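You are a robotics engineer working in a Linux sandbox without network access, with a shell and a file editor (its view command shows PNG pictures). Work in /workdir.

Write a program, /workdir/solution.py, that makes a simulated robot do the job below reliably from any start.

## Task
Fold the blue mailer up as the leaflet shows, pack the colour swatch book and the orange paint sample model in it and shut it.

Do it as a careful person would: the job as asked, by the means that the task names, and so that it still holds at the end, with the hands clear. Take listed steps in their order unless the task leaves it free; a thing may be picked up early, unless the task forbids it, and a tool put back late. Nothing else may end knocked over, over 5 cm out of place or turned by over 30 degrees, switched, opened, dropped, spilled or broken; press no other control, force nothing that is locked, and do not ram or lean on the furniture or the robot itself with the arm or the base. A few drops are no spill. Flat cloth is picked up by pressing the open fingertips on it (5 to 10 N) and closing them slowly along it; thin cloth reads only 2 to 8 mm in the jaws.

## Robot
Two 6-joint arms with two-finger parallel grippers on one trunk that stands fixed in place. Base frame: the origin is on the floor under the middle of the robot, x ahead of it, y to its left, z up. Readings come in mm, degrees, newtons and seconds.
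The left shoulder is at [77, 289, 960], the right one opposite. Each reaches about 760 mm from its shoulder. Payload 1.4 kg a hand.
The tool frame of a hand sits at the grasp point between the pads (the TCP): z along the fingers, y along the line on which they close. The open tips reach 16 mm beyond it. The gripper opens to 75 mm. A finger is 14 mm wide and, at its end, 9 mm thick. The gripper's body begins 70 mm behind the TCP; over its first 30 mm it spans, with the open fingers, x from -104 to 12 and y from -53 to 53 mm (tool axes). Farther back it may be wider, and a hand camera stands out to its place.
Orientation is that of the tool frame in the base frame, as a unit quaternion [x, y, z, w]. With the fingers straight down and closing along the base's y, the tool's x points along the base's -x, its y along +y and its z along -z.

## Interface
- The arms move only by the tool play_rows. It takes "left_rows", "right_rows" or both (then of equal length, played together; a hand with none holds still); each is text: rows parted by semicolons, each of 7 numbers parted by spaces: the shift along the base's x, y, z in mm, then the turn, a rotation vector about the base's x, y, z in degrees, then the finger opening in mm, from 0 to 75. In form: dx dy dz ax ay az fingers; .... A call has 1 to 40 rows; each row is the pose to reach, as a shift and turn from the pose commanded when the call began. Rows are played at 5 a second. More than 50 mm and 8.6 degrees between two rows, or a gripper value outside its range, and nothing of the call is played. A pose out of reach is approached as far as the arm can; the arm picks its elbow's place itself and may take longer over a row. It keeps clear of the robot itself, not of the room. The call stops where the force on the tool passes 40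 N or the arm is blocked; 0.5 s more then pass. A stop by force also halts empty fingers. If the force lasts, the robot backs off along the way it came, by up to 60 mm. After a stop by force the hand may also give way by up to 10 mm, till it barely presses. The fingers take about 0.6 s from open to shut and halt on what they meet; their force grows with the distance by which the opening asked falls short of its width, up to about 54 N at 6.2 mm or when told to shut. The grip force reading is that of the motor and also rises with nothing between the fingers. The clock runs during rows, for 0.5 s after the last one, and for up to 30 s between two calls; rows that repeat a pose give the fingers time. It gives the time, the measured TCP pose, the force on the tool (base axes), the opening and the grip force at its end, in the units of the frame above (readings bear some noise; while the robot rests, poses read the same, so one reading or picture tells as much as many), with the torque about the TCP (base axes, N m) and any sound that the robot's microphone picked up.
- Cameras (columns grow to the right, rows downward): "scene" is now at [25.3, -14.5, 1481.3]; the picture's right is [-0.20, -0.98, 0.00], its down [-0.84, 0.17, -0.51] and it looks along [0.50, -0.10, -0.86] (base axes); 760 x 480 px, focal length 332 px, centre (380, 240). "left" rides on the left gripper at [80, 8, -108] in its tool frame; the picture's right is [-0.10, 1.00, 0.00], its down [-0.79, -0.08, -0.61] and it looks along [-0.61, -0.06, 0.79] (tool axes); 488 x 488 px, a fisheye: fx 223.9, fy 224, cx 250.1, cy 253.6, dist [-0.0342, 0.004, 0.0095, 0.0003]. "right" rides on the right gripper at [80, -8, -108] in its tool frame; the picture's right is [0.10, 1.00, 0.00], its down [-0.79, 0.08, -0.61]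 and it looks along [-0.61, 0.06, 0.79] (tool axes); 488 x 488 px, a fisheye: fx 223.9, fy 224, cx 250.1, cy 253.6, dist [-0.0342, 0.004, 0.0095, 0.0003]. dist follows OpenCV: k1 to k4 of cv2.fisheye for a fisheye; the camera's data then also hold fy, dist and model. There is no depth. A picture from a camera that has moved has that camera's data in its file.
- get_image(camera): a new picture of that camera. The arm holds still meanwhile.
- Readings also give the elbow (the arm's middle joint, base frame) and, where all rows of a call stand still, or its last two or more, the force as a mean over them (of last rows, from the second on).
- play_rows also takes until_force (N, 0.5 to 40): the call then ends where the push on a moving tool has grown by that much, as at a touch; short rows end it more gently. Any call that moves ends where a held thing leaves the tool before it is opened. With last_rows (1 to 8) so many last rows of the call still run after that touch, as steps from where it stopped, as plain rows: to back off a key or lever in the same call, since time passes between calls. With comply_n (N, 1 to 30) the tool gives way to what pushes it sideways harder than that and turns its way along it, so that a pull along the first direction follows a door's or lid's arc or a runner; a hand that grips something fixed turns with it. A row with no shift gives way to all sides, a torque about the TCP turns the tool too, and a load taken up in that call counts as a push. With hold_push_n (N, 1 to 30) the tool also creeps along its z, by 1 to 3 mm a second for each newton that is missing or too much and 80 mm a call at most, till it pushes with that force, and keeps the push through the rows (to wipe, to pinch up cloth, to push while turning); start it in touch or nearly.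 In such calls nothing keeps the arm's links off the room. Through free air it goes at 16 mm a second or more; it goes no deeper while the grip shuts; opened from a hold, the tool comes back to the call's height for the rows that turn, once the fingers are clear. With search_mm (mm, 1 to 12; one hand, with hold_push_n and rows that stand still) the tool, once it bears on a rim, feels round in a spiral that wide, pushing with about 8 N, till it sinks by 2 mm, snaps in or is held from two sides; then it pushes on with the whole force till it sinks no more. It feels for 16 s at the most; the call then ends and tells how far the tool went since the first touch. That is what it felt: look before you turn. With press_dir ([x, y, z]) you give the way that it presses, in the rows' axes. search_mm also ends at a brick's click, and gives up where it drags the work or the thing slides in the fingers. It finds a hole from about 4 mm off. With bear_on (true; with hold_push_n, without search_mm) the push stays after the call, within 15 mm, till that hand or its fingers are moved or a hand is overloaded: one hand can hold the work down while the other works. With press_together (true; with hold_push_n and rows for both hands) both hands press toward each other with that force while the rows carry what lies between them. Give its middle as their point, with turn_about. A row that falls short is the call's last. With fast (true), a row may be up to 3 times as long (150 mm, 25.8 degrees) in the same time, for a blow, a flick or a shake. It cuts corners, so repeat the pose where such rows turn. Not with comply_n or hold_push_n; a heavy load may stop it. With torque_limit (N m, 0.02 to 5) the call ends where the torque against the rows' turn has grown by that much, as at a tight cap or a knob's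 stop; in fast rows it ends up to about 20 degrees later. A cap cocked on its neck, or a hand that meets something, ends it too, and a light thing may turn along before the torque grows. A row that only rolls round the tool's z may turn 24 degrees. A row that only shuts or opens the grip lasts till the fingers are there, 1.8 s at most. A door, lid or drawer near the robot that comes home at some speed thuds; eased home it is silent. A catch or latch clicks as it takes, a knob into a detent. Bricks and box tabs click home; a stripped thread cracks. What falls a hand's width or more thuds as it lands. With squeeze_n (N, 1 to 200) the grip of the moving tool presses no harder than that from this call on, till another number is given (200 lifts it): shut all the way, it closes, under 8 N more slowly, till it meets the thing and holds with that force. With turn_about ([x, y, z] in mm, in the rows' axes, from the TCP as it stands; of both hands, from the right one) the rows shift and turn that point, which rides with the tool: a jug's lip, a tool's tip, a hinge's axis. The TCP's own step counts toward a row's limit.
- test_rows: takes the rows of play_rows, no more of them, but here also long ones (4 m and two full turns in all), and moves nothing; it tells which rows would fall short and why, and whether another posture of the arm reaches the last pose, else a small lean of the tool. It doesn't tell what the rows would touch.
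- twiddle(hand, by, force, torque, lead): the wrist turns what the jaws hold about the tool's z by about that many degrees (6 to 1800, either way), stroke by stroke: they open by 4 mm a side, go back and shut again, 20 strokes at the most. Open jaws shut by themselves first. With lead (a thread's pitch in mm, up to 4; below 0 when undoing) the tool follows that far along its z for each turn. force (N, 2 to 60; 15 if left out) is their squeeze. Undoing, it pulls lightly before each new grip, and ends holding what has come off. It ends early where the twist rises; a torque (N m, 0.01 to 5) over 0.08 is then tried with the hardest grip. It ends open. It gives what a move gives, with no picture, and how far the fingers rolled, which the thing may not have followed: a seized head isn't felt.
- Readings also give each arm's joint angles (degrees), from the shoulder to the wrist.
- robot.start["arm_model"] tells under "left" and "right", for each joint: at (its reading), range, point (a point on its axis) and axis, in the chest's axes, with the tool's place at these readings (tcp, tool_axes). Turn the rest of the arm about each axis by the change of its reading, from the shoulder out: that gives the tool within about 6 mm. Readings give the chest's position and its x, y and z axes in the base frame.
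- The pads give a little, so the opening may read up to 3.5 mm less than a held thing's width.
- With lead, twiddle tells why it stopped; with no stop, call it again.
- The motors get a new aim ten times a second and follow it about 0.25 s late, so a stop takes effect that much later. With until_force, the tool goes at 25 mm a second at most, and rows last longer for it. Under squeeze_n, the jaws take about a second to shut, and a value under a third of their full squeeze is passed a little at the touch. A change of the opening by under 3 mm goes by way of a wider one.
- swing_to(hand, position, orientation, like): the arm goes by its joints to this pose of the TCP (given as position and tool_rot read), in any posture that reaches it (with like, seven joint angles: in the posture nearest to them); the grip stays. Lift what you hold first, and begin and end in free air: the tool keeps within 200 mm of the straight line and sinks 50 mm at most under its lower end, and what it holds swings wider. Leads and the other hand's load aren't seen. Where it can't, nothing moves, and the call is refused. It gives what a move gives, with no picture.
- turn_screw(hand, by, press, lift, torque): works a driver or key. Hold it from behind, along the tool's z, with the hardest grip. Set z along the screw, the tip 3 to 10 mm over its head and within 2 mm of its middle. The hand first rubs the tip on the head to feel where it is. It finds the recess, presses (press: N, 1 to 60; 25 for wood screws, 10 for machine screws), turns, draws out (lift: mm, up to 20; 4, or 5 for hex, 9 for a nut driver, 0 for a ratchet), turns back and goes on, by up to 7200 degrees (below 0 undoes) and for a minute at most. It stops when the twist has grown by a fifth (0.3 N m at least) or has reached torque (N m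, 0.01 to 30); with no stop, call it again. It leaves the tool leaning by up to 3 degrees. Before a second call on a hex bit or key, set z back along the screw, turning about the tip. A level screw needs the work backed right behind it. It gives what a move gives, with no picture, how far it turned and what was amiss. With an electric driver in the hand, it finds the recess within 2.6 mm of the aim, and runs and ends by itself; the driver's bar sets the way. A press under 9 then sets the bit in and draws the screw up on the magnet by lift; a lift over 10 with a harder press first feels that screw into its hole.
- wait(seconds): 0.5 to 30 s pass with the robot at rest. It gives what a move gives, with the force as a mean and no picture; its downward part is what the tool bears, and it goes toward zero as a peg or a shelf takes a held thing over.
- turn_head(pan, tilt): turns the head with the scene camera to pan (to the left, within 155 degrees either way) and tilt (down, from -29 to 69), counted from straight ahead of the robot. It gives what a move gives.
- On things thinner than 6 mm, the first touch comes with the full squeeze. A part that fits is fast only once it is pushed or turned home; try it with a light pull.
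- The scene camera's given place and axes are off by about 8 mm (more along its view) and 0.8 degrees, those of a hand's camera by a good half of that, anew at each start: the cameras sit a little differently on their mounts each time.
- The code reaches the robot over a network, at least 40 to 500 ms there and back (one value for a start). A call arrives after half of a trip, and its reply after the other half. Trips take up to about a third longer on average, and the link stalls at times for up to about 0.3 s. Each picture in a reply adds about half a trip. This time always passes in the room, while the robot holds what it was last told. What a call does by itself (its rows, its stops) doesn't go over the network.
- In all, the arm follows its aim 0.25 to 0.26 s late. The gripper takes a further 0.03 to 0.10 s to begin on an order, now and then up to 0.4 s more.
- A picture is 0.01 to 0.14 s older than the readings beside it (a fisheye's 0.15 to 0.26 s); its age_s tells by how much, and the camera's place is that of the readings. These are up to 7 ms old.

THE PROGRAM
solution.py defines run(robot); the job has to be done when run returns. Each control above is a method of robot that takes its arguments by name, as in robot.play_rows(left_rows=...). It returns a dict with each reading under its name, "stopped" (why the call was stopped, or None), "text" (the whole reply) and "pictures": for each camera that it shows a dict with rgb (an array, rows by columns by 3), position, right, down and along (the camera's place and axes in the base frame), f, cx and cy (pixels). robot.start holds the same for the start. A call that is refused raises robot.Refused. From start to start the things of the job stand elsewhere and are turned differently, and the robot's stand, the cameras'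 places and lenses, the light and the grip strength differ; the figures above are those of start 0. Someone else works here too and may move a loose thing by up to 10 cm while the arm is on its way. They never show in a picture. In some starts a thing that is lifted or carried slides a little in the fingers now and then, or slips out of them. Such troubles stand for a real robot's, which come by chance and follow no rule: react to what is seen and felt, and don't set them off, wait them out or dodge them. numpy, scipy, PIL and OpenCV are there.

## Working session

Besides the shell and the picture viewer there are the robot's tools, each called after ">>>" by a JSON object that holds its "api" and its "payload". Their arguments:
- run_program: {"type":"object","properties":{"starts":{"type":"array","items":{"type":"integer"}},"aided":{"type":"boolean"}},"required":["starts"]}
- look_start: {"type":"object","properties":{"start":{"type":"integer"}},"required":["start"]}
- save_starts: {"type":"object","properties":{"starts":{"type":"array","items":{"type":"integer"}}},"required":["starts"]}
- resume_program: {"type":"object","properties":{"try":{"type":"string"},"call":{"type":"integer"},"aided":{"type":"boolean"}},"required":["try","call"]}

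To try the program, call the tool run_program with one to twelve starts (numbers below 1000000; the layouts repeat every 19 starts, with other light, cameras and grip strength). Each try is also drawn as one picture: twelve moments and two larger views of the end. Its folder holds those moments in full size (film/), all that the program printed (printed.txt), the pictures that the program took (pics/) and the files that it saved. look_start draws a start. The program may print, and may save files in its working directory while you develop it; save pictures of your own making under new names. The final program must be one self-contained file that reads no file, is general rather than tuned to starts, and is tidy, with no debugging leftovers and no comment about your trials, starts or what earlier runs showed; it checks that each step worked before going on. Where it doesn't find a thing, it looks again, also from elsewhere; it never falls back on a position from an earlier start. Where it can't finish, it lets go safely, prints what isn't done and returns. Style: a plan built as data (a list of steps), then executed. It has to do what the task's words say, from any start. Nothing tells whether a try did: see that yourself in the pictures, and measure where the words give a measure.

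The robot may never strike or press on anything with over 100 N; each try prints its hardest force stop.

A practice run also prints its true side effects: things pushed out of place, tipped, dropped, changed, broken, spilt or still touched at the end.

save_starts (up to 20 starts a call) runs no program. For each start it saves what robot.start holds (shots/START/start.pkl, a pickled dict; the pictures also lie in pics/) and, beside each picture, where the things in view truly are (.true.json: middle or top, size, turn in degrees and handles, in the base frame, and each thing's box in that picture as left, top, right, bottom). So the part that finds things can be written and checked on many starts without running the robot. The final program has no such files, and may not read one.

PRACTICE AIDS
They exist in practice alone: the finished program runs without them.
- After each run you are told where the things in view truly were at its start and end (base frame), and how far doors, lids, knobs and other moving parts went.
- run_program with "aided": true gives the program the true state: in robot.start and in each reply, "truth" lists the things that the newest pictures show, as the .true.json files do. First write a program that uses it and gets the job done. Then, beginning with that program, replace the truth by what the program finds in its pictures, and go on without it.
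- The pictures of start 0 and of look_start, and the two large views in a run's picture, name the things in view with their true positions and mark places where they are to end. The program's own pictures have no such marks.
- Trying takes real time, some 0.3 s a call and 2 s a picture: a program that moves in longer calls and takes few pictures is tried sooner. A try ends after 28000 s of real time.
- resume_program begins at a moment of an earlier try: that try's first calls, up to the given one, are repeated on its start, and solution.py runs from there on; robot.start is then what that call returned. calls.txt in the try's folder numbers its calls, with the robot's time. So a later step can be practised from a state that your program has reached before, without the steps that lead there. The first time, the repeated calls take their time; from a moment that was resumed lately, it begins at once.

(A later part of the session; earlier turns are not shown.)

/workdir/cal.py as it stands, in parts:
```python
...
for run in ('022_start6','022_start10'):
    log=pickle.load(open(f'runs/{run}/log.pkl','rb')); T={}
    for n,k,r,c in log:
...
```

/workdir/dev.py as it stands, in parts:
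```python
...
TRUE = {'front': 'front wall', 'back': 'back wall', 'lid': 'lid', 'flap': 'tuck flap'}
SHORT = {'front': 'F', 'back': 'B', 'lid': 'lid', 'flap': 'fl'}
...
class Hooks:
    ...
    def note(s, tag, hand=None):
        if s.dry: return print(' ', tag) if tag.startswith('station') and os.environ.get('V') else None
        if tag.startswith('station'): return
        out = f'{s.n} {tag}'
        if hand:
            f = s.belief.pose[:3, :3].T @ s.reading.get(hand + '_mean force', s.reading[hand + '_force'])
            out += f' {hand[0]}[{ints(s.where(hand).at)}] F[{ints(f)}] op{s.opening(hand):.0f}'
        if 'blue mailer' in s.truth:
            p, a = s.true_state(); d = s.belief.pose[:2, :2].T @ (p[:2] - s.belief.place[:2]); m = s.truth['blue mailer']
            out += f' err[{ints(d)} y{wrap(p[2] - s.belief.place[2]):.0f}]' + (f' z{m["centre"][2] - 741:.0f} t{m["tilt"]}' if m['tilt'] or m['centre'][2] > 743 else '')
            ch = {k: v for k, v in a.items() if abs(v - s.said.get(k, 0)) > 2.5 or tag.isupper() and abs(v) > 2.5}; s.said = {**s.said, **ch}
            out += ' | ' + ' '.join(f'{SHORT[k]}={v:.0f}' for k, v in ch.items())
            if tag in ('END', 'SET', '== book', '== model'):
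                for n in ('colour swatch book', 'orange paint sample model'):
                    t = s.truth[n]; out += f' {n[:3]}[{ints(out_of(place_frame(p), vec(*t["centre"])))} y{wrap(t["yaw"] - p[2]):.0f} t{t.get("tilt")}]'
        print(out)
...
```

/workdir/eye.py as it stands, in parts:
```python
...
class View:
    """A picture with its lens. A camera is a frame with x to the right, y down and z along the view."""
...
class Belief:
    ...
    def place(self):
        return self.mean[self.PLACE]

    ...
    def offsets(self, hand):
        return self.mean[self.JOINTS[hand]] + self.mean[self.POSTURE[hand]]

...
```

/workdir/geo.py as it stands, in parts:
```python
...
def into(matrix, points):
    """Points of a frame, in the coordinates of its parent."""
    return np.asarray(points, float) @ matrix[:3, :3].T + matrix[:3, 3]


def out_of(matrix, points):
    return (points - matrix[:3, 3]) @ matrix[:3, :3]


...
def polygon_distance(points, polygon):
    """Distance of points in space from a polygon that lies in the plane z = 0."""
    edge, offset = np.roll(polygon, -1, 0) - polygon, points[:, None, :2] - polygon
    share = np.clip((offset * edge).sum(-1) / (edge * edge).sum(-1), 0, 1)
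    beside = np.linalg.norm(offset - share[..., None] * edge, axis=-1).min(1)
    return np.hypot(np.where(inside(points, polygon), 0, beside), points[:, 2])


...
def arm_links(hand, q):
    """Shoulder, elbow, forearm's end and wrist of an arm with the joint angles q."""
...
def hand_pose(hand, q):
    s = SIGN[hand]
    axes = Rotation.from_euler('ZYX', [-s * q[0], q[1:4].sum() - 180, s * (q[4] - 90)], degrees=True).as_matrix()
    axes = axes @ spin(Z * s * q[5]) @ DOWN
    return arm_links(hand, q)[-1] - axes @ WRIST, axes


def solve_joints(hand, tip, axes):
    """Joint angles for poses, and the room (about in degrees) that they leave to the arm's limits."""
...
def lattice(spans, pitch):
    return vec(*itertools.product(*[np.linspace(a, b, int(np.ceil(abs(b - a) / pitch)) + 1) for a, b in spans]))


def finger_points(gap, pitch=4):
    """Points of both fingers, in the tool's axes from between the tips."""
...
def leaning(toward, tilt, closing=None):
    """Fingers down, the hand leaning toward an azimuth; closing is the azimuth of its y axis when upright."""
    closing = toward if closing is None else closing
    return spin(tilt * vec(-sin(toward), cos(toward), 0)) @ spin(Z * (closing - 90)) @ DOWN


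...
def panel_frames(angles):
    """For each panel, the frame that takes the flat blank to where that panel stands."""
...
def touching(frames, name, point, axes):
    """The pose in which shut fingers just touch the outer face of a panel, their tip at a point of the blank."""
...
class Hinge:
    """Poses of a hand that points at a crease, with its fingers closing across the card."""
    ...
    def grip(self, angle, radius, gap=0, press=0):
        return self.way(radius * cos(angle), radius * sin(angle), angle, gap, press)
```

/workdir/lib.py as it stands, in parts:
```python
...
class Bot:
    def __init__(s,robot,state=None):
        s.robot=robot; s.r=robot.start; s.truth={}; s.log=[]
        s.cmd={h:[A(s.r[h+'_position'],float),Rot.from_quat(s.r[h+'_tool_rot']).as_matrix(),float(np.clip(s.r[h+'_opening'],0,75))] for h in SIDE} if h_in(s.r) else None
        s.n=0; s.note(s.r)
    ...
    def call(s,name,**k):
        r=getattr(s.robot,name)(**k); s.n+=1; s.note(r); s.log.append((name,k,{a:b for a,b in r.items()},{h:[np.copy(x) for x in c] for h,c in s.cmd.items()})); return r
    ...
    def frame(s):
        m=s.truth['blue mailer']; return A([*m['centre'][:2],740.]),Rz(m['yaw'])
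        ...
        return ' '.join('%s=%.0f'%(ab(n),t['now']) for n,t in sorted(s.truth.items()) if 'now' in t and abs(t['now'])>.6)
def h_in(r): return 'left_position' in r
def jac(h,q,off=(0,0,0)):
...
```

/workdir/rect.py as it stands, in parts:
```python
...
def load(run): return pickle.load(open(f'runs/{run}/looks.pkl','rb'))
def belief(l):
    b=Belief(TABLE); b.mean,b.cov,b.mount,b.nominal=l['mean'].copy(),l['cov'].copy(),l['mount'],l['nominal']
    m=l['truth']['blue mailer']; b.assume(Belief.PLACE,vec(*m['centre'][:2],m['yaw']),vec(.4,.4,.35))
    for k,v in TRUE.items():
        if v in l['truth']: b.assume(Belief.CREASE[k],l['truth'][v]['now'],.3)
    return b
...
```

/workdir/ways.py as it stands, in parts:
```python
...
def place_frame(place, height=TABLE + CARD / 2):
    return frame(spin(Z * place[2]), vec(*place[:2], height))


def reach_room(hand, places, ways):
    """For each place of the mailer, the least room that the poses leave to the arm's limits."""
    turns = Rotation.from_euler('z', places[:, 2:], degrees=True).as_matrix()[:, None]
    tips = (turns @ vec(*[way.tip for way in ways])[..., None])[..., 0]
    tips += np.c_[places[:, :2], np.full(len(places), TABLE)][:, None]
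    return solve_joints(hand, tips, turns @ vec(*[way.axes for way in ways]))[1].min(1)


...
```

View /workdir/runs/034_start28/film.png

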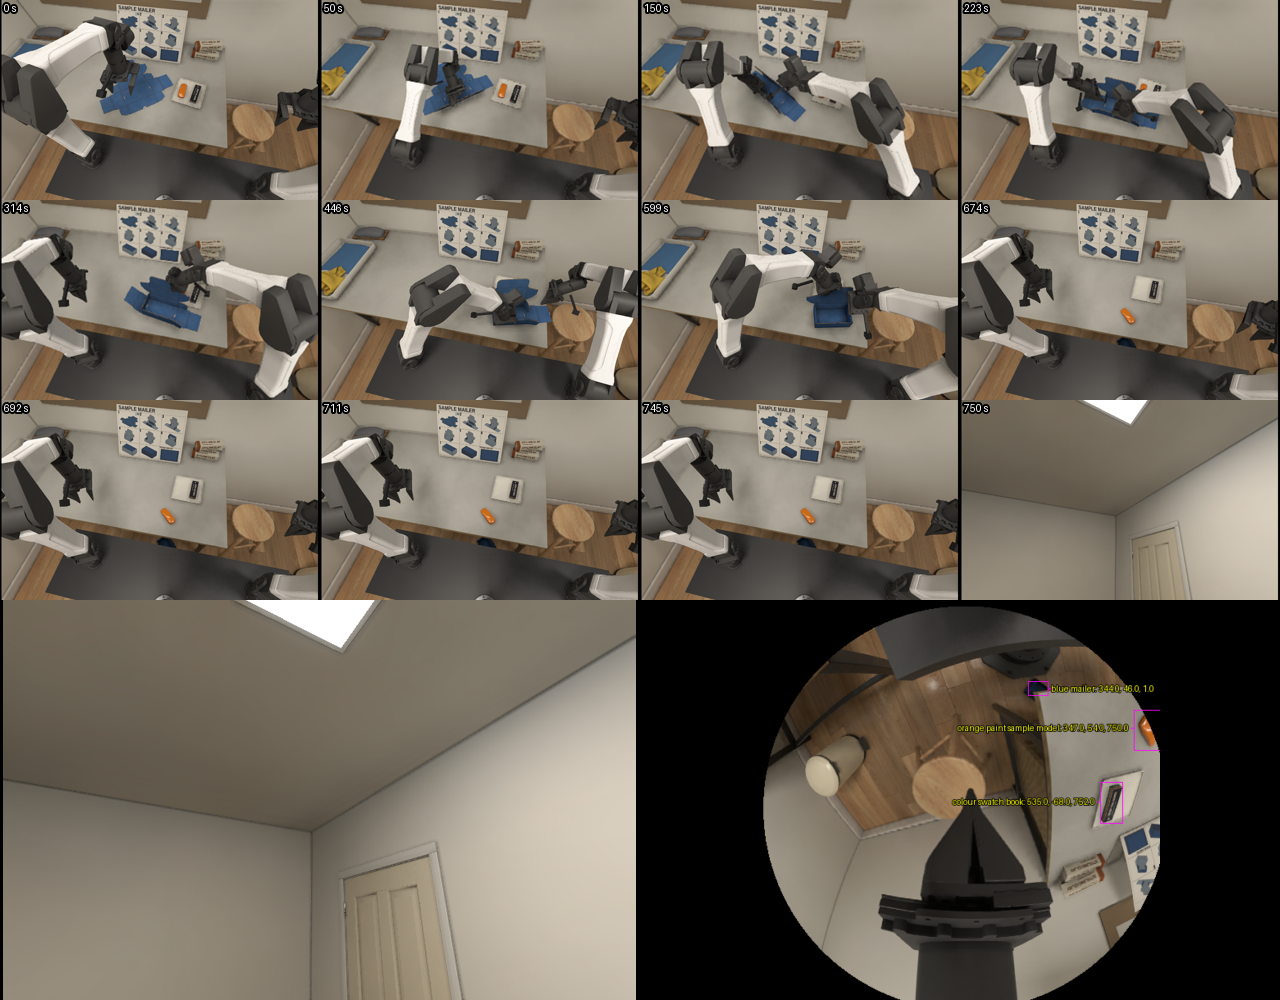

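```bash
cd /workdir; cat eye.py; cat rect.py
```

```text
from geo import *

# ---------------------------------------------------------------- pictures


class View:
    """A picture with its lens. A camera is a frame with x to the right, y down and z along the view."""

    def __init__(self, name, picture):
        self.name = name
        self.given = frame(np.c_[picture['right'], picture['down'], picture['along']], picture['position'])
        self.focal, self.centre = vec(picture['f'], picture.get('fy', picture['f'])), vec(picture['cx'], picture['cy'])
        self.dist = picture.get('dist')
        rgb = picture['rgb'].astype(np.float32)
        light = rgb.sum(2)
        table = (light > np.percentile(light, 70)) & (abs(rgb[..., 2] - rgb[..., 0]) < .1 * light)
        self.rgb = rgb / np.median(rgb[table] if table.sum() > 1000 else rgb[light > np.percentile(light, 70)], 0)
        self.light, self.blue = self.rgb.mean(2), self.rgb[..., 2] - self.rgb[..., 0]

    def project(self, camera, points):
        local = out_of(camera, points)
        if self.dist is None:
            return self.centre + self.focal * local[..., :2] / np.maximum(local[..., 2:], 1)
        radius = np.hypot(local[..., 0], local[..., 1]) + 1e-9
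        angle = np.arctan2(radius, local[..., 2])
        return self.centre + self.focal * local[..., :2] * (angle * self.stretch(angle) / radius)[..., None]

    def stretch(self, angle):
        return np.polyval([*self.dist[::-1], 1], angle ** 2)

    def rays(self, camera, pixels):
        flat = (pixels - self.centre) / self.focal
        if self.dist is None:
            return unit(np.c_[flat, np.ones(len(flat))]) @ camera[:3, :3].T
        angle = bent = np.linalg.norm(flat, axis=1)
        for _ in range(8):
            angle = bent / self.stretch(np.minimum(angle, 1.4))
        return np.c_[unit(flat) * np.sin(angle)[:, None], np.cos(angle)] @ camera[:3, :3].T

    def on_plane(self, camera, pixels, height):
        rays = self.rays(camera, pixels)
        return camera[:3, 3] + rays * ((height - camera[2, 3]) / np.minimum(rays[:, 2], -1e-3))[:, None]

    def holds(self, pixels, border=4):
        return ((pixels > border) & (pixels < vec(*self.light.shape[::-1]) - 1 - border)).all(-1)


def sample(image, pixels):
    return map_coordinates(image, [pixels[..., 1], pixels[..., 0]], order=1)


def nudged(camera, change):
    return camera @ frame(spin(change[3:]), change[:3])


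def peak_offset(before, peak, after):
    return np.clip(.5 * (before - after) / np.minimum(before - 2 * peak + after, -1e-6), -.5, .5)


def find_mount(view, nominal, gap):
    """Where a hand's camera truly sits on its gripper, from the outline of the fingers in its picture."""
    points, directions = [], []
    for side in (1, -1):
        corners = vec((-44.9, 0, -56), (-6.6, 0, 0), (6.9, 0, 0), (6.9, 2.52, 0), (6.9, 7.28, -27.2), (6.9, 20.2, -58.3))
        corners = (corners + gap / 2 * Y) * (1, side, 1)
        for a, b, count in zip(corners, corners[1:], (14, 3, 1, 10, 12)):
            points += [a + (b - a) * share for share in (np.arange(count) + .7) / (count + .4)]
            directions += [side * unit(b - a)] * count
    points, directions, change = np.array(points), np.array(directions), np.zeros(6)
    for reach in (16, 10, 5, 3, 2):
        pixels = view.project(nudged(nominal, change), points)
        along = view.project(nudged(nominal, change), points + .3 * directions) - pixels
        normal = unit(np.c_[along[:, 1], -along[:, 0]])
        offsets = np.arange(-reach - 2, reach + 2.01, .5)
        light = sample(view.light, pixels[:, None] + offsets[:, None] * normal[:, None]) + .04
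        dark = np.median(sample(view.light, pixels - 3 * normal)) + .04
        rise = light[:, 6:-2] + light[:, 5:-3] - light[:, 3:-5] - light[:, 2:-6]
        rise *= (light[:, :-8] < 1.7 * dark) & (light[:, 8:] > 1.35 * light[:, :-8])
        rows, best = np.arange(len(points)), rise[:, 1:-1].argmax(1) + 1
        found = rise[rows, best] > .4 * dark
        shift = offsets[4:-4][best] + .5 * peak_offset(*(rise[rows, best + k] for k in (-1, 0, 1)))
        edge = pixels + normal * shift[:, None]

        def misfit(x):
            return np.r_[2 * ((view.project(nudged(nominal, x), points) - edge) * normal).sum(1)[found],
                         x[:3] / 4, x[3:] / .46]

        change = least_squares(misfit, change, loss='soft_l1', f_scale=max(1, reach / 4)).x
    return change, (abs(misfit(change)[:-6]) < 1.5).sum() / len(points)


# ---------------------------------------------------------------- the mailer's edges in a picture

def rim_table():
    """Points along the outlines: panel, place, outward normal and the panel across a crease (or -1)."""
    rows = []
    for index, panel in enumerate(PANELS.values()):
        a, b = panel.outline, np.roll(panel.outline, -1, 0)
        sense = np.sign(np.sum(a[:, 0] * b[:, 1] - a[:, 1] * b[:, 0]))
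        for start, edge in zip(a, b - a):
            length = np.linalg.norm(edge)
            normal = sense * vec(edge[1], -edge[0]) / length
            for run in np.linspace(3, length - 3, int(length / 4)) if length > 8 else ():
                point = start + edge * run / length
                across = [k for k, other in enumerate(PANELS.values())
                          if k != index and inside((point + normal)[None], other.outline)[0]]
                rows.append([index, *point, *normal, (across + [-1])[0]])
    return np.array(rows)


def carried_by(name):
    return [] if name == 'base' else carried_by(PANELS[name].parent) + [name]


RIM = rim_table()
MOVES_WITH = np.array([[crease in carried_by(name) for crease in CREASES] for name in PANELS])


def ray_hits(origin, rays, frames):
    """The distance along each ray to each panel."""
    hits = []
    for matrix, panel in zip(frames, PANELS.values()):
        start, local = out_of(matrix, origin), rays @ matrix[:3, :3]
        run = -start[2] / np.where(abs(local[:, 2]) < 1e-9, 1e-9, local[:, 2])
        hits.append(np.where((run > 0) & inside(start[:2] + local[:, :2] * run[:, None], panel.outline), run, np.inf))
    return np.array(hits)


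class Edges(NamedTuple):
    panel: np.ndarray
    point: np.ndarray
    outward: np.ndarray
    along: np.ndarray
    plain: np.ndarray  # whether something other than blue card lies beyond the edge


def visible_edges(camera, frames):
    panel, across, eye = RIM[:, 0].astype(int), RIM[:, 5].astype(int), camera[:3, 3]
    matrix = frames[panel]
    normal, outward = matrix[:, :3, 2], np.einsum('nij,nj->ni', matrix[:, :3, :2], RIM[:, 3:5])
    point = np.einsum('nij,nj->ni', matrix[:, :3, :2], RIM[:, 1:3]) + matrix[:, :3, 3]
    sight = unit(eye - point)
    facing = (sight * normal).sum(1)
    point = point + CARD / 2 * normal * np.sign(facing)[:, None]
    bent = (frames[across][:, :3, 2] * normal).sum(1) < .9
    shown = np.flatnonzero((abs(facing) > .12) & ((across < 0) | bent) & (sight @ camera[:3, 2] < -.3))

    def behind(targets):
        hits = ray_hits(eye, unit(targets - eye), frames)
        hits[panel[shown], np.arange(len(shown))] = np.inf
        return hits.min(0) - np.linalg.norm(point[shown] - eye, axis=1)

    shown = shown[behind(point[shown] - 2 * outward[shown]) > -3]
    depth = behind(point[shown] + 3 * outward[shown] / np.maximum(abs(facing[shown]), .4)[:, None])
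    cut = (across[shown] < 0) & ((sight * outward).sum(1)[shown] > .25)
    keep = depth > np.where(across[shown] < 0, 8, -6)
    plain, shown = (np.isinf(depth) | cut)[keep], shown[keep]
    return Edges(panel[shown], point[shown], outward[shown], np.cross(normal, outward)[shown], plain)


def trace_edges(view, camera, edges, reach):
    """Looks across each edge: its normal in the picture, how far off it is, whether it's found or at least in view."""
    pixels = view.project(camera, edges.point)
    along = unit(view.project(camera, edges.point + .5 * edges.along) - pixels)
    normal = np.c_[along[:, 1], -along[:, 0]]
    normal *= np.sign((normal * (view.project(camera, edges.point + .5 * edges.outward) - pixels)).sum(1))[:, None]
    offsets = np.arange(-reach - 3, reach + 3.01, .5)
    grid = pixels[:, None, None] + offsets[:, None, None] * normal[:, None, None] + \
        vec(-2, 0, 2)[:, None] * along[:, None, None]
    blue, light = sample(view.blue, grid).mean(2), sample(view.light, grid).mean(2)
    card = blue > .3 * (light + .05)
    dark = (blue < .2 * (light + .05)) & (light < .33)
    fall = (blue[:, 4:-8] + blue[:, 5:-7] - blue[:, 7:-5] - blue[:, 8:-4]) / 2
    fall /= np.maximum(blue[:, 2:-10], blue[:, 10:-2]) + .04
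    fall = np.where(edges.plain[:, None], fall * ~dark[:, 12:], 2.5 * abs(fall) * (card[:, 12:] & card[:, 8:-4]))
    fall *= card[:, :-12] & card[:, 2:-10]
    offsets, rows, last = offsets[6:-6], np.arange(len(pixels)), fall.shape[1] - 2
    best = np.clip((np.minimum(fall, .6) + .1 * fall - .15 * abs(offsets) / reach).argmax(1), 1, last)
    for _ in range(3):
        best = np.clip(best - 1 + np.argmax([fall[rows, best + k] for k in (-1, 0, 1)], 0), 1, last)
    before, peak, after = (fall[rows, best + k] for k in (-1, 0, 1))
    middle = dark.shape[1] // 2
    in_view = view.holds(pixels) & ~dark[:, middle - 6:middle + 7].any(1)
    found = (peak > .22) & (peak >= before) & (peak >= after)
    return normal, offsets[best] + .5 * peak_offset(before, peak, after), found, in_view


# ---------------------------------------------------------------- what is believed

class Belief:
    """A Kalman filter over the mailer's place and creases and the errors of the scene camera and the arms."""
    PLACE, HEIGHT, SCENE = [0, 1, 3], 2, np.arange(21, 27)
    CREASE = {name: 4 + k for k, name in enumerate(CREASES)}
    JOINTS = {LEFT: np.arange(27, 33), RIGHT: np.arange(33, 39)}
    POSTURE = {LEFT: np.arange(39, 45), RIGHT: np.arange(45, 51)}  # the part that holds near one posture only
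    POSTURE_SPREAD = vec(.35, .35, .4, .5, .45, .45)

    def __init__(self, table_height):
        self.mean, self.cov, self.mount, self.nominal = np.zeros(51), np.eye(51), {}, {}
        self.assume(self.HEIGHT, table_height + CARD / 2, 1)
        self.assume(self.SCENE, 0, vec(6, 6, 10, .8, .8, .8))
        for hand in HANDS:
            self.assume(self.JOINTS[hand], 0, vec(1, 1.5, 1.5, 2.5, 2.5, 2.5))
            self.assume(self.POSTURE[hand], 0, self.POSTURE_SPREAD)

    def assume(self, index, value, spread):
        self.mean[index] = value
        self.cov[index, :] = 0
        self.cov[:, index] = 0
        self.cov[index, index] = np.square(spread)

    def doubt(self, index, spread):
        self.cov[index, index] += np.square(spread)

    def observe(self, rows, misses, spread):
        gain = self.cov @ rows.T @ np.linalg.inv(rows @ self.cov @ rows.T + spread ** 2 * np.eye(len(rows)))
        self.mean, self.cov = self.mean + gain @ misses, self.cov - gain @ rows @ self.cov

    @property
    def place(self):
        return self.mean[self.PLACE]

    @property
    def pose(self):
        return frame(spin(Z * self.mean[3]), self.mean[:3])

    @property
    def angles(self):
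        return dict(zip(CREASES, self.mean[4:21]))

    def frames(self):
        return {name: self.pose @ matrix for name, matrix in panel_frames(self.angles).items()}

    def offsets(self, hand):
        return self.mean[self.JOINTS[hand]] + self.mean[self.POSTURE[hand]]

    def camera(self, view):
        """The true frame of a picture's camera, and its shift and turn for a change of each belief."""
        motion = np.zeros((6, len(self.mean)))
        if view.name not in HANDS:
            camera = nudged(view.given, self.mean[self.SCENE])
            motion[:, self.SCENE] = np.kron(np.eye(2), camera[:3, :3])
            return camera, motion
        hand, read = view.name, view.given @ np.linalg.inv(self.nominal[view.name])
        q = solve_joints(hand, read[:3, 3], read[:3, :3])[0] + self.offsets(hand)
        motion[:, self.JOINTS[hand]] = motion[:, self.POSTURE[hand]] = jacobian(hand, q, self.mount[hand][:3, 3])
        tip, axes = hand_pose(hand, q)
        return frame(axes, tip) @ self.mount[hand], motion

    def measure(self, view, reach):
        """The visible edges, how they shift in the picture with each belief, and what the picture shows of them."""
        (camera, motion), frames = self.camera(view), self.frames()
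        edges = visible_edges(camera, np.array(list(frames.values())))
        normal, miss, found, in_view = trace_edges(view, camera, edges, reach)
        pixels = view.project(camera, edges.point)
        slope = np.stack([((view.project(camera, edges.point + .1 * v) - pixels) * normal).sum(1) * 10
                          for v in np.eye(3)], 1)
        rows = -np.c_[slope, np.cross(edges.point - camera[:3, 3], slope) * RAD] @ motion
        rows[:, :3], rows[:, 3] = slope, np.cross(edges.point - self.mean[:3], slope)[:, 2] * RAD
        for k, name in enumerate(CREASES):
            axis = frames[name][:3, :3] @ np.cross(PANELS[name].outward, Z)
            lever = edges.point - into(frames[name], PANELS[name].crease)
            rows[:, 4 + k] = np.cross(lever, slope) @ axis * RAD * MOVES_WITH[edges.panel, k]
        return edges, rows, miss, found, in_view

    def fit(self, view, reaches=(24, 16, 10, 6, 4, 3, 2.5)):
        """Takes in a picture. Gives the share of the plain edges in view that lie where they are now believed to."""
        if view.name in HANDS:
            self.assume(self.POSTURE[view.name], 0, self.POSTURE_SPREAD)
        prior, information = self.mean.copy(), np.linalg.inv(self.cov)
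        for reach in reaches:
            edges, rows, miss, found, in_view = self.measure(view, reach if view.name in HANDS else .6 * reach + .5)
            change = np.zeros(len(prior))
            for scale in reach / vec(1, 2, 3, 4, 4):
                weight = found * np.where(edges.plain, 1, .4) / (1 + ((miss - rows @ change) / scale) ** 2)
                weight /= max(1.5, reach / 2) ** 2
                total = information + rows.T * weight @ rows
                change = np.linalg.solve(total, rows.T * weight @ miss + information @ (prior - self.mean))
            self.mean = self.mean + change
        self.cov = np.linalg.inv(total)
        telling = in_view & edges.plain
        return (found & telling & (abs(miss) < 1.5)).sum() / max(telling.sum(), 20)
import pickle,sys,glob
from dev import *
def load(run): return pickle.load(open(f'runs/{run}/looks.pkl','rb'))
def belief(l):
    b=Belief(TABLE); b.mean,b.cov,b.mount,b.nominal=l['mean'].copy(),l['cov'].copy(),l['mount'],l['nominal']
    m=l['truth']['blue mailer']; b.assume(Belief.PLACE,vec(*m['centre'][:2],m['yaw']),vec(.4,.4,.35))
    for k,v in TRUE.items():
        if v in l['truth']: b.assume(Belief.CREASE[k],l['truth'][v]['now'],.3)
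    return b
if __name__=='__main__':
    out=[]
    for run in ('030_start61','030_start19','030_start24','030_start29','029_start24'):
        for l in load(run)[:6]:
            if l['cam']=='scene': continue
            b=belief(l); v=View(l['cam'],l['pic']); sh=b.fit(v); cam=b.camera(v)[0]
            for s in (-1,1):
                xs,ys=np.meshgrid(np.arange(70,100,.125),np.arange(-15,15,.25))
                P=into(b.pose,np.stack([s*xs,ys,0*xs+1.25],-1)); d=np.linalg.norm(P[60,90]-cam[:3,3]); px=v.project(cam,P)
                if d<260 and sh>.8 and v.holds(px).all():
                    im=np.stack([sample(v.rgb[...,c],px) for c in (2,1,0)],-1); 
                    if (im[...,0]-im[...,2]).mean()<.1: continue
                    im=(np.clip(im,0,1)**.7*255).astype(np.uint8).copy()
                    for x in (80,85,88.3): cv2.line(im,(int((x-70)*8),0),(int((x-70)*8),12),(0,0,255),1)
                    e=out_of(b.pose,cam[:3,3]); cv2.putText(im,'%d %d %d'%(e[0]*s,e[1],e[2]),(2,115),0,.4,(0,255,255)); out.append(im)
    out=out[:16]; out+= [0*out[0]]*(-len(out)%4); cv2.imwrite('v/m.png',np.vstack([np.hstack(out[i:i+4]) for i in range(0,len(out),4)])); print(len(out))
```

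```bash
cd /workdir; cat > near.py <<'E'
"""near.py RUN call... : what each hand is close to, with the true state"""
import pickle,sys
from rect import *
def state(run,n,_c={}):
    if run not in _c: _c[run]=(pickle.load(open(f'runs/{run}/log.pkl','rb')),load(run))
    L,K=_c[run]; T={}
    for c,k,r in L[:n]:
        for t in r.get('truth') or []: T[t['name'].replace('blue mailer ','')]=t
        if 'left_position' in r: rd=r
    hands={}
    for h in HANDS:
        ks=[l for l in K if l['n']<=n and l['cam']==h]; off=np.zeros(6)
        if ks: b=belief(ks[-1]); b.fit(View(h,ks[-1]['pic'])); off=b.offsets(h)
        R=Rotation.from_quat(rd[h+'_tool_rot']).as_matrix(); q=solve_joints(h,rd[h+'_position']+16*R[:,2],R)[0]+off
        hands[h]=(q,rd[h+'_opening'])
    m=T['blue mailer']; return place_frame(vec(*m['centre'][:2],m['yaw']),m['centre'][2]),{k:T[v]['now'] for k,v in TRUE.items() if v in T},hands
def parts(h,q,gap):
    tip,ax=hand_pose(h,q); F=frame(ax,tip); f=finger_points(max(gap,0)); lk=arm_links(h,q)
    P={'tip':f[f[:,2]>-12],'finger':f[(f[:,2]<=-12)&(f[:,2]>-57)],'root':f[f[:,2]<=-57],'body':lattice([(-104,12),(-53,53),(-86,-116)],8),'motor':lattice([(-80,-8),(-36,36),(-140,-220)],10),'cam':lattice([(30,104),(-22,22),(-116,-150)],8)}
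    out={k:(into(F,v),0) for k,v in P.items()}
    out['fore']=(np.linspace(lk[1],lk[2],20),40); out['wrist']=(np.linspace(lk[2],lk[3],6),40); return out
if __name__=='__main__':
  for n in map(int,sys.argv[2:]):
    pose,ang,hands=state(sys.argv[1],n); fr={k:pose@v for k,v in panel_frames(ang).items()}
    print(n,' '.join(f'{SHORT[k]}={v:.0f}' for k,v in ang.items() if abs(v)>2))
    for h,(q,g) in hands.items():
        res=[]
        for p,(pts,r) in parts(h,q,g).items():
            for name,M in fr.items():
                d=polygon_distance(out_of(M,pts),PANELS[name].outline)-r
                if d.min()<float(os.environ.get('D',9)): res.append(f'{p}-{SHORT.get(name,name)} {d.min():.0f}')
        print('  ',h,out_of(pose,hand_pose(h,q)[0]),res)
E
D=15 python3 near.py 034_start19 110 215; D=15 python3 near.py 034_start24 110 212; D=15 python3 near.py 034_start29 306 307;  D=15 python3 near.py 034_start28 344 345 346 347 348 349 350 351 352 353
```

```text
110 F=90 B=74 lfe=-4 lbe=142
   left [-56.3  26.7  22.3] ['tip-lbe 2', 'finger-lbe 8', 'body-lw 1']
   right [ 57.7 -53.6  23. ] ['tip-F 1', 'finger-F 1', 'finger-rfe 1', 'root-F 14', 'root-rfe 11']
215 F=87 B=86 lfe=89 lbe=89 lo=90 lt=86 li=93 rfe=-4 rbe=120 rw=-2
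   left [-54.  -57.3  23.2] ['tip-F 0', 'finger-F 0', 'finger-lfe 10', 'finger-lo 14', 'finger-lt 7', 'finger-li 7']
   right [72.  22.6 16.9] ['tip-base 15', 'tip-rbe 1', 'finger-rbe 9', 'body-rw 1']
110 F=93 B=83 lfe=-7 lbe=119 rfe=-9
   left [-68.9  21.1  17. ] ['tip-lbe 0', 'finger-lbe 8', 'body-lw 0']
   right [ 52.2 -56.2  18.3] ['tip-F 1', 'finger-F 0', 'finger-rfe 10', 'root-F 12', 'root-rfe 14']
212 F=88 B=86 lfe=89 lbe=89 lo=90 lt=83 li=96 rfe=-9 rbe=119
   left [-55.2 -54.2  25.1] ['tip-F 1', 'finger-F 1', 'finger-lfe 9', 'finger-lo 13', 'finger-lt 6', 'finger-li 6']
   right [67.6 17.9 13.4] ['tip-base 11', 'tip-rbe 0', 'finger-rbe 7', 'body-rw 1']
306 F=90 B=87 lid=5 lfe=89 lbe=89 lo=90 lt=85 li=95 rfe=89 rbe=89 ro=84 rt=94 ri=9
   left [-37.5  51.7 148.9] ['tip-lid 1', 'tip-fl 1', 'finger-lid 1', 'finger-fl 1', 'root-fl 1']
   right [ 78.9 -12.5  55.4] ['tip-rfe 10', 'tip-ro 0', 'tip-rt 0', 'tip-ri 0', 'finger-rfe 13', 'finger-ro 3', 'finger-rt 3', 'finger-ri 5', 'body-fl 4']
307 F=90 B=90 lid=5 lfe=89 lbe=89 lo=90 lt=85 li=95 rfe=89 rbe=89 ro=90 rt=90 ri=6
   left [-35.6  45.2 150.2] ['tip-lid 0', 'tip-fl 0', 'finger-lid 0', 'finger-fl 0', 'root-fl 0']
   right [ 78.2 -10.4  64.8] ['tip-rfe 11', 'tip-ro 0', 'tip-rt 0', 'tip-ri 2', 'finger-ro 10', 'finger-rt 10', 'finger-ri 12', 'body-fl 4']
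344 F=90 B=86 lid=5 lfe=89 lbe=89 lo=90 lt=81 li=98 rfe=89 rbe=89 ro=90 rt=80 ri=99
   left [-35.4  57.1 151.2] ['tip-lid 1', 'tip-fl 2', 'finger-lid 1', 'finger-fl 1', 'root-fl 1']
   right [ 303.2 -145.8  187.6] []
345 F=90 B=87 lid=5 lfe=89 lbe=89 lo=90 lt=81 li=98 rfe=89 rbe=89 ro=90 rt=80 ri=99
   left [-34.9  55.2 151.2] ['tip-lid 1', 'tip-fl 2', 'finger-lid 1', 'finger-fl 1', 'root-fl 1']
   right [ 303.3 -145.7  187.6] []
346 F=90 B=87 lfe=89 lbe=89 lo=90 lt=81 li=98 rfe=89 rbe=89 ro=90 rt=80 ri=99
   left [-92.   52.6 238.3] []
   right [ 298.1 -152.1  188.7] []
347 F=90 B=87 lfe=89 lbe=89 lo=90 lt=81 li=98 rfe=90 rbe=89 ro=90 rt=80 ri=99
   left [-472.2   55.3  189.5] []
   right [ 298.2 -152.   188.8] []
348 F=90 B=87 lfe=89 lbe=89 lo=90 lt=81 li=98 rfe=90 rbe=89 ro=90 rt=80 ri=99
   left [-408.5  176.8  189.5] []
   right [127.6 133.5  85.2] ['cam-lid 1', 'cam-fl 0', 'cam-rw 11']
349 F=90 B=87 lfe=89 lbe=89 lo=90 lt=81 li=98 rfe=90 rbe=89 ro=90 rt=80 ri=99
   left [-408.5  176.8  189.5] []
   right [126.4 131.5  89. ] ['cam-lid 1', 'cam-fl 0']
350 F=90 B=87 lfe=89 lbe=89 lo=90 lt=81 li=98 rfe=90 rbe=89 ro=90 rt=80 ri=99 rw=8
   left [-412.3  136.   177.5] []
   right [124.8 164.3  30.6] ['motor-fl 3', 'cam-B 10', 'cam-lid 0', 'cam-rw 0', 'wrist-fl 2']
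351 F=90 B=87 lfe=89 lbe=89 lo=90 lt=81 li=98 rfe=90 rbe=89 ro=90 rt=80 ri=99 rw=9
   left [-411.5  135.4  176.4] []
   right [125.7 164.9  28. ] ['motor-fl 1', 'cam-B 7', 'cam-lid 0', 'cam-rw 0', 'wrist-fl 1']
352 F=90 B=87 lfe=89 lbe=89 lo=90 lt=81 li=98 rfe=90 rbe=89 ro=90 rt=80 ri=99
   left [-407.8  116.   189.4] []
   right [128.3 157.4 100. ] ['cam-lid 3', 'cam-fl 0', 'cam-rw 13']
353 F=90 B=87 lfe=89 lbe=89 lo=90 lt=81 li=98 rfe=90 rbe=89 ro=90 rt=80 ri=99
   left [-441.4  -15.7  183.4] []
   right [-5.1 82.  86.4] ['finger-lid 3', 'finger-fl 4', 'root-lid 3', 'root-fl 2', 'body-lid 6', 'body-fl 0']
```

```bash
cd /workdir; cat > aud.py <<'E'
"""clearance audit of poses in the mailer's frame"""
from dev import *
from scipy.spatial import cKDTree
from functools import lru_cache
@lru_cache(None)
def hull(gap):
    f=finger_points(gap)
    return {'tip':f[f[:,2]>-12],'finger':f[(f[:,2]<=-12)&(f[:,2]>-57)],'root':f[f[:,2]<=-57],'body':lattice([(-104,12),(-53,53),(-86,-116)],8),'motor':lattice([(-80,-8),(-36,36),(-116,-220)],12),'cam':lattice([(30,104),(-22,22),(-116,-150)],8)}
def A(**k):
    inv={v:n for n,v in SHORT.items()}; return {inv[a]:b for a,b in k.items()}
def clear(way,ang,skip=(),other=None):
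    F=frame(way.axes,way.tip); fr=panel_frames(ang); res={}
    H={p:into(F,v) for p,v in hull(round(way.gap)).items()}
    for p,pts in H.items():
        for name,M in fr.items():
            s=SHORT.get(name,name)
            if s not in skip and f'{p}-{s}' not in skip: res[f'{p}-{s}']=polygon_distance(out_of(M,pts),PANELS[name].outline).min()
        if p not in('tip','finger'): res[p+'-table']=pts[:,2].min()
    if other is not None:
        O=into(frame(other.axes,other.tip),np.concatenate(list(hull(round(other.gap)).values())))
        res['hands']=cKDTree(O).query(np.concatenate(list(H.values())))[0].min()
    return res
def show(tag,items,lim=14):
    worst={}
    for lab,r in items:
        for k,v in r.items():
            if v<worst.get(k,(lim+(10 if k=='hands' else 0),))[0]: worst[k]=(v,lab)
    print(tag,' '.join(f'{k}={v:.0f}@{l}' for k,(v,l) in sorted(worst.items(),key=lambda kv:kv[1][0])))
def front_holder(side,angle=88,slant=20,flip=1):
    h=OTHER[side]; return Hinge('front',-55*SIGN[h],-slant*SIGN[h],flip).grip(angle,25)
E
cat > a1.py <<'E'
from aud import *
def ear(end,wall,angle,toward,tilt,roll):
    name=f'left {end} ear'
    way=touching(panel_frames({end:wall,name:angle}),name,(-123,-73.5 if end=='front' else 69),leaning(toward,tilt,toward+roll))
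    return way.but(max(7-way.at[2],0)*Z)
P=vec(*[(x,y,a) for x in (400,430,460) for y in (120,180,240) for a in (-80,-95,-110)])
for ang in (-15,30,90,146):
  rows=[]
  for toward in range(160,260,10):
    for tilt in (35,48,58):
      for roll in (-90,-60,-30,0,30,60,90,180):
        w=ear('back',88,ang,toward,tilt,roll); r=clear(w,A(F=88,B=90,lid=3,lbe=ang),('lbe','tip-base','finger-base','tip-lo','finger-lo'),front_holder(LEFT)); r['hands']-=10
        k=min(r,key=r.get); rr=reach_room(LEFT,P,[w])
        rows.append((min(r[k],25),round(np.median(rr)),toward,tilt,roll,k,w.at.round()))
  print(ang)
  for r in sorted([r for r in rows if r[1]>8],key=lambda r:-min(r[0],r[1]))[:10]: print('  ',*r)
E
time python3 a1.py
```

```text
-15
   17.746930604727503 24 200 58 -30 cam-table [-117.   80.   17.]
   17.624385700505325 31 210 58 -30 cam-table [-116.   83.   16.]
   17.256373587558322 21 200 58 0 body-li [-118.   77.   17.]
   17.145625130073793 30 210 58 0 body-li [-117.   80.   17.]
   16.013546309672 15 190 35 30 cam-lw [-118.   77.   17.]
   14.177810616328271 22 200 48 0 body-lw [-118.   77.   17.]
   16.927544870386917 14 190 48 -30 body-lw [-118.   76.   17.]
   13.859047846341456 34 220 58 0 body-lw [-115.   87.   16.]
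   12.627843568997411 16 180 35 90 cam-lw [-119.   74.   17.]
   11.697714966714631 15 190 35 0 body-lw [-118.   74.   17.]
30
   25 32 200 48 0 finger-lt [-122.   40.   18.]
   24.376906214697343 39 210 48 0 finger-lt [-122.   40.   18.]
   23.673023994182465 41 220 48 0 tip-lt [-123.   42.   18.]
   23.009004513010407 43 230 48 0 tip-lt [-124.   43.   18.]
   22.369672670302048 45 240 48 0 tip-lt [-125.   45.   18.]
   20.7718638033492 34 220 35 60 finger-lt [-124.   43.   18.]
   20.68185297629778 37 210 35 60 finger-lt [-123.   42.   18.]
   20.669839659687927 37 200 35 60 finger-lt [-122.   40.   18.]
   20.63220269653271 30 190 35 60 finger-lt [-122.   40.   18.]
   20.47310618665935 46 240 48 -30 body-lw [-126.   47.   18.]
90
   20.544867071115874 45 230 35 30 body-lfe [-93.  14.  19.]
   20.436851314665603 41 220 48 0 body-lfe [-92.  14.  19.]
   19.442027975294263 30 200 58 0 body-li [-90.  14.  19.]
   19.442027975294245 30 210 58 0 body-li [-91.  14.  19.]
   18.403217746720934 47 240 35 0 body-lw [-93.  14.  19.]
   18.107631206785456 32 220 58 -30 body-lw [-90.  14.  19.]
   17.62409498099526 32 220 58 0 body-lfe [-92.  14.  19.]
   17.329408142545496 39 240 35 30 body-lfe [-93.  14.  19.]
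   17.23952736096582 35 220 35 60 body-lw [-93.  14.  19.]
   16.828289015276955 23 230 35 60 root-lfe [-93.  14.  19.]
146
   4.396386501982964 38 250 48 -60 body-fl [-56.  26.  18.]
   3.8804957887346765 28 220 35 60 body-lfe [-57.  26.  18.]
   3.106541301671883 36 250 48 -90 body-lw [-57.  26.  18.]
   1.710849592025725 32 210 58 0 body-lw [-56.  27.  18.]
   1.643063817377648 36 230 58 -30 body-lw [-56.  27.  18.]
   1.260237624067599 34 220 58 0 body-lfe [-56.  27.  18.]
   1.1937693353680168 34 220 58 -30 body-lw [-56.  27.  18.]
   0.7323166108313427 50 230 35 0 body-lw [-56.  28.  18.]
   0.6837434376170073 43 220 48 0 body-lw [-56.  27.  18.]
   0.6467432755999049 30 200 58 0 body-lw [-57.  26.  18.]
real	0m52.388s
user	0m51.576s
sys	0m0.988s
```

```bash
cd /workdir; cat > a1.py <<'E'
from aud import *
def ear(end,wall,angle,toward,tilt,roll,h=69):
    name=f'left {end} ear'
    way=touching(panel_frames({end:wall,name:angle}),name,(-123,-73.5 if end=='front' else h),leaning(toward,tilt,toward+roll))
    return way.but(max(7-way.at[2],0)*Z)
P=vec(*[(x,y,a) for x in (400,430,460) for y in (120,180,240) for a in (-80,-95,-110)])
for fe in (0,85):
 for h in (69,85):
  for ang in (146,):
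   rows=[]
   for toward in range(210,290,10):
    for tilt in (25,35,45,55):
      for roll in (-60,-30,0,30,60):
        w=ear('back',88,ang,toward,tilt,roll,h); r=clear(w,A(F=88,B=88,lid=2,lbe=ang,lfe=fe),('lbe','tip-base','finger-base','tip-lo','finger-lo','tip-B','finger-B'),front_holder(LEFT,88,32,-1)); hh=r.pop('hands')
        k=min(r,key=r.get); rr=reach_room(LEFT,P,[w])
        rows.append((round(min(r[k],25)),round(np.median(rr)),round(hh),toward,tilt,roll,k,w.at.round()))
   print(fe,h,ang)
   for r in sorted([r for r in rows if r[1]>8],key=lambda r:-min(r[0],r[1],r[2]-5))[:7]: print('  ',*r)
E
time python3 a1.py; python3 - <<'E'
import pickle,glob
for f in sorted(glob.glob('/workdir/runs/034*/marks2.pkl')):
    import sys; sys.path.insert(0,'/workdir')
    M=pickle.load(open(f,'rb'))
    print(f[14:26],[(m['step'][:6],m['holder'],m['hinge'].slant,m['hinge'].flip,m['belief'].place.round()) for m in M.values() if m['step'] in('left front ear','right front ear')])
E
```

```text
0 69 146
   5 41 57 250 45 -60 body-fl [-57.  26.  18.]
   4 28 26 220 35 60 body-lfe [-57.  26.  18.]
   2 43 14 230 35 30 body-lfe [-56.  27.  18.]
   2 16 17 230 35 60 body-lfe [-57.  25.  18.]
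   2 38 89 230 55 -30 body-lw [-56.  27.  18.]
   2 36 71 240 55 -60 cam-table [-56.  27.  18.]
   1 44 85 220 45 -30 body-lw [-57.  26.  18.]
0 85 146
   17 36 67 240 55 -60 body-lw [-56.  27.  34.]
   15 16 25 230 35 60 body-lfe [-57.  26.  34.]
   9 28 33 220 35 60 body-lw [-57.  26.  34.]
   9 33 60 250 55 -60 body-lfe [-56.  28.  34.]
   7 44 16 230 35 30 body-lw [-56.  27.  34.]
   7 36 25 260 45 -30 body-lfe [-55.  29.  34.]
   6 36 59 210 45 60 body-lw [-56.  27.  34.]
85 69 146
   5 37 48 260 45 -60 body-lfe [-56.  27.  18.]
   2 43 14 230 35 30 finger-lfe [-56.  27.  18.]
   1 44 85 220 45 -30 body-lw [-57.  26.  18.]
   1 45 64 220 45 0 finger-lfe [-56.  27.  18.]
   1 39 53 250 45 -30 body-lw [-56.  28.  18.]
   1 45 18 260 35 -30 body-lw [-55.  28.  18.]
   1 30 55 260 55 -60 body-F [-56.  27.  18.]
85 85 146
   11 39 41 250 45 -30 body-F [-56.  28.  34.]
   8 28 33 220 35 60 finger-lfe [-57.  26.  34.]
   8 42 19 240 45 0 body-F [-55.  29.  34.]
   7 44 16 230 35 30 body-lw [-56.  27.  34.]
   7 43 29 230 45 30 finger-lfe [-56.  28.  34.]
   7 36 25 260 45 -30 body-F [-55.  29.  34.]
   6 36 59 210 45 60 body-lw [-56.  27.  34.]
034_start19/ [('left f', 'right', 32, -1, array([507., 106., -75.])), ('right ', 'left', -20, 1, array([432., 121., -88.]))]
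034_start24/ [('left f', 'right', 20, -1, array([475.,  85., -82.])), ('right ', 'left', -20, 1, array([457.,  85., -94.]))]
034_start25/ [('left f', 'right', 32, -1, array([502., 116., -78.])), ('right ', 'left', -20, 1, array([437., 111., -90.]))]
034_start28/ [('left f', 'right', 20, -1, array([ 379.,  100., -101.])), ('right ', 'left', -20, 1, array([371., -58., -76.]))]
034_start29/ [('left f', 'right', 32, -1, array([482., 120., -77.])), ('right ', 'left', -20, 1, array([439., 148., -84.]))]
034_start31/ [('left f', 'right', 32, -1, array([472., 169., -75.])), ('right ', 'left', -20, 1, array([447., 201., -91.]))]
034_start37/ [('left f', 'right', 32, -1, array([503., 122., -77.])), ('right ', 'left', -20, 1, array([460., 143., -88.]))]
034_start61/ [('left f', 'right', 32, -1, array([466., 160., -77.]))]
real	0m33.257s
user	0m32.606s
sys	0m0.828s
```

```bash
cd /workdir; cat > a1.py <<'E'
from aud import *
import sys
def ear(end,wall,angle,toward,tilt,closing,h,r=123):
    name=f'left {end} ear'
    way=touching(panel_frames({end:wall,name:angle}),name,(-r,-h if end=='front' else h),leaning(toward,tilt,closing))
    return way.but(max(7-way.at[2],0)*Z)
P=vec(*[(x,y,a) for x in (420,460,500) for y in (100,160,220) for a in (-75,-90)])
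end=sys.argv[1]; sk=('lbe' if end=='back' else 'lfe','tip-base','finger-base','tip-lo','finger-lo','tip-B','finger-B','tip-F','finger-F')
for ang in (-15,40,90,144):
   rows=[]; h=84 if end=='back' else 80
   for toward in range(185,256,10):
    for tilt in (40,48,54):
      for cl in (165,180,195,215,235):
        w=ear(end,88,ang,toward,tilt,cl,h); r=clear(w,A(F=88,B=88,lid=2,lbe=ang if end=='back' else 78,lfe=ang if end=='front' else -3),sk,front_holder(LEFT,88,20,-1)); hh=r.pop('hands')
        k=sorted(r,key=r.get); rr=reach_room(LEFT,P,[w])
        rows.append((round(min(r[k[0]],25)),round(np.median(rr)),round(hh),toward,tilt,cl,k[0],k[1],round(r[k[1]]),w.at.round()))
   print(end,ang)
   for r in sorted([r for r in rows if r[1]>8],key=lambda r:-min(r[0],r[1],r[2]-10))[:8]: print('  ',*r)
E
(python3 a1.py back > v/b.txt &  python3 a1.py front > v/f.txt; wait); cat v/b.txt v/f.txt
```

```text
back -15
   25 35 104 195 40 235 cam-lw body-table 28 [-118.   76.   32.]
   25 33 128 195 48 215 body-table body-lw 30 [-118.   77.   32.]
   25 33 147 195 54 180 body-lw finger-lw 34 [-118.   76.   32.]
   24 26 114 185 40 235 body-table cam-lw 28 [-118.   75.   32.]
   24 32 151 195 54 195 body-lw finger-lw 33 [-118.   76.   32.]
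   24 42 92 205 40 235 body-lw root-lw 25 [-118.   77.   32.]
   25 23 120 185 40 215 finger-lw root-lw 31 [-118.   76.   32.]
   23 32 112 195 40 215 body-lw root-lw 26 [-118.   77.   32.]
back 40
   25 31 145 185 54 180 body-lw finger-lw 35 [-119.   34.   33.]
   25 31 147 185 54 195 body-table body-lw 33 [-119.   34.   33.]
   25 40 133 195 48 195 body-lw finger-lw 34 [-119.   35.   33.]
   25 40 130 195 48 215 body-lw body-table 27 [-119.   34.   33.]
   25 34 141 195 54 180 body-lw finger-lw 33 [-119.   34.   33.]
   25 34 142 195 54 195 body-lw finger-lt 39 [-119.   34.   33.]
   25 41 126 205 48 195 body-lw finger-lw 33 [-120.   35.   33.]
   25 41 118 205 48 215 body-lw finger-lt 38 [-119.   34.   33.]
back 90
   25 36 100 205 54 215 body-lw body-table 28 [-91.  15.  34.]
   25 43 68 215 48 235 body-lfe body-table 28 [-92.  15.  34.]
   25 39 87 215 54 215 body-lw body-lfe 31 [-91.  15.  34.]
   25 40 88 225 54 180 body-lw cam-table 30 [-90.  15.  34.]
   25 39 88 225 54 195 body-lw body-lfe 30 [-91.  15.  34.]
   25 40 71 235 48 195 body-lw root-lfe 29 [-91.  15.  34.]
   25 36 59 245 48 180 root-F root-lfe 25 [-89.  15.  34.]
   25 37 62 245 48 195 root-lfe finger-lfe 27 [-91.  15.  34.]
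back 144
   16 36 32 245 54 180 body-lfe body-F 17 [-57.  26.  33.]
   13 40 28 245 48 180 body-lw body-fl 14 [-58.  26.  33.]
   11 38 35 235 54 165 body-lw cam-table 16 [-57.  26.  33.]
   11 39 46 235 54 180 body-lw body-fl 19 [-57.  26.  33.]
   10 39 49 235 54 195 body-lw body-lfe 14 [-57.  27.  33.]
   12 39 20 255 48 195 body-fl body-lfe 13 [-57.  26.  33.]
   16 36 19 245 54 165 cam-table body-F 16 [-57.  26.  33.]
   8 35 39 245 54 195 body-lfe body-F 15 [-57.  27.  33.]
front -15
   25 28 99 185 40 165 finger-lt body-lw 50 [-115.  -86.   27.]
   25 27 117 185 40 180 body-lw finger-lt 46 [-116.  -85.   27.]
   25 27 116 185 40 195 body-lw finger-lt 43 [-115.  -86.   27.]
   25 31 121 185 40 215 body-table finger-lt 38 [-117.  -80.   28.]
   25 25 117 185 48 165 body-table finger-lt 47 [-116.  -83.   27.]
   25 25 102 195 40 165 tip-lt finger-lt 49 [-117.  -81.   27.]
   25 26 115 195 40 195 finger-lt tip-lt 44 [-117.  -81.   27.]
   25 33 121 195 40 215 finger-lt body-table 39 [-118.  -76.   28.]
front 40
   25 43 120 185 40 215 body-table finger-lt 34 [-118.  -32.   29.]
   25 38 133 185 48 195 body-table finger-lt 36 [-118.  -33.   29.]
   25 34 144 185 54 180 body-lw body-table 36 [-119.  -34.   29.]
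   25 37 117 195 40 195 body-lw tip-lt 38 [-118.  -33.   29.]
   25 42 114 195 40 215 finger-lt tip-lt 35 [-118.  -32.   29.]
   25 47 101 195 40 235 body-table finger-lt 33 [-116.  -31.   29.]
   25 37 123 195 48 165 body-lw tip-lt 37 [-119.  -33.   29.]
   25 35 131 195 48 180 body-lw finger-lt 38 [-119.  -33.   29.]
front 90
   18 28 44 245 48 235 tip-lbe root-F 23 [-93. -15.  30.]
   18 23 56 245 54 235 tip-lbe root-F 22 [-93. -15.  30.]
   18 31 28 255 40 235 tip-lbe root-F 18 [-93. -15.  30.]
   17 40 42 225 40 235 tip-lbe finger-lbe 21 [-93. -15.  30.]
   17 36 54 225 48 235 tip-lbe finger-lbe 22 [-92. -15.  30.]
   17 32 89 225 54 195 tip-lbe finger-lbe 18 [-91. -15.  30.]
   17 33 65 225 54 235 tip-lbe finger-lbe 23 [-92. -15.  30.]
   17 37 31 235 40 235 tip-lbe finger-lbe 22 [-93. -15.  30.]
front 144
   16 35 76 205 54 215 finger-lbe root-F 16 [-59. -24.  29.]
   14 41 52 205 48 235 root-F body-li 14 [-59. -23.  30.]
   13 46 37 205 40 235 root-F finger-lbe 16 [-59. -23.  30.]
   13 35 77 205 54 180 body-lw root-F 14 [-59. -23.  29.]
   13 41 46 225 40 180 root-F body-lw 17 [-63. -18.  30.]
   12 35 72 205 54 165 body-lw root-F 13 [-59. -24.  29.]
   12 42 26 215 40 235 root-F finger-lbe 18 [-61. -21.  30.]
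   12 40 57 215 48 165 root-F body-lw 13 [-63. -19.  30.]
```

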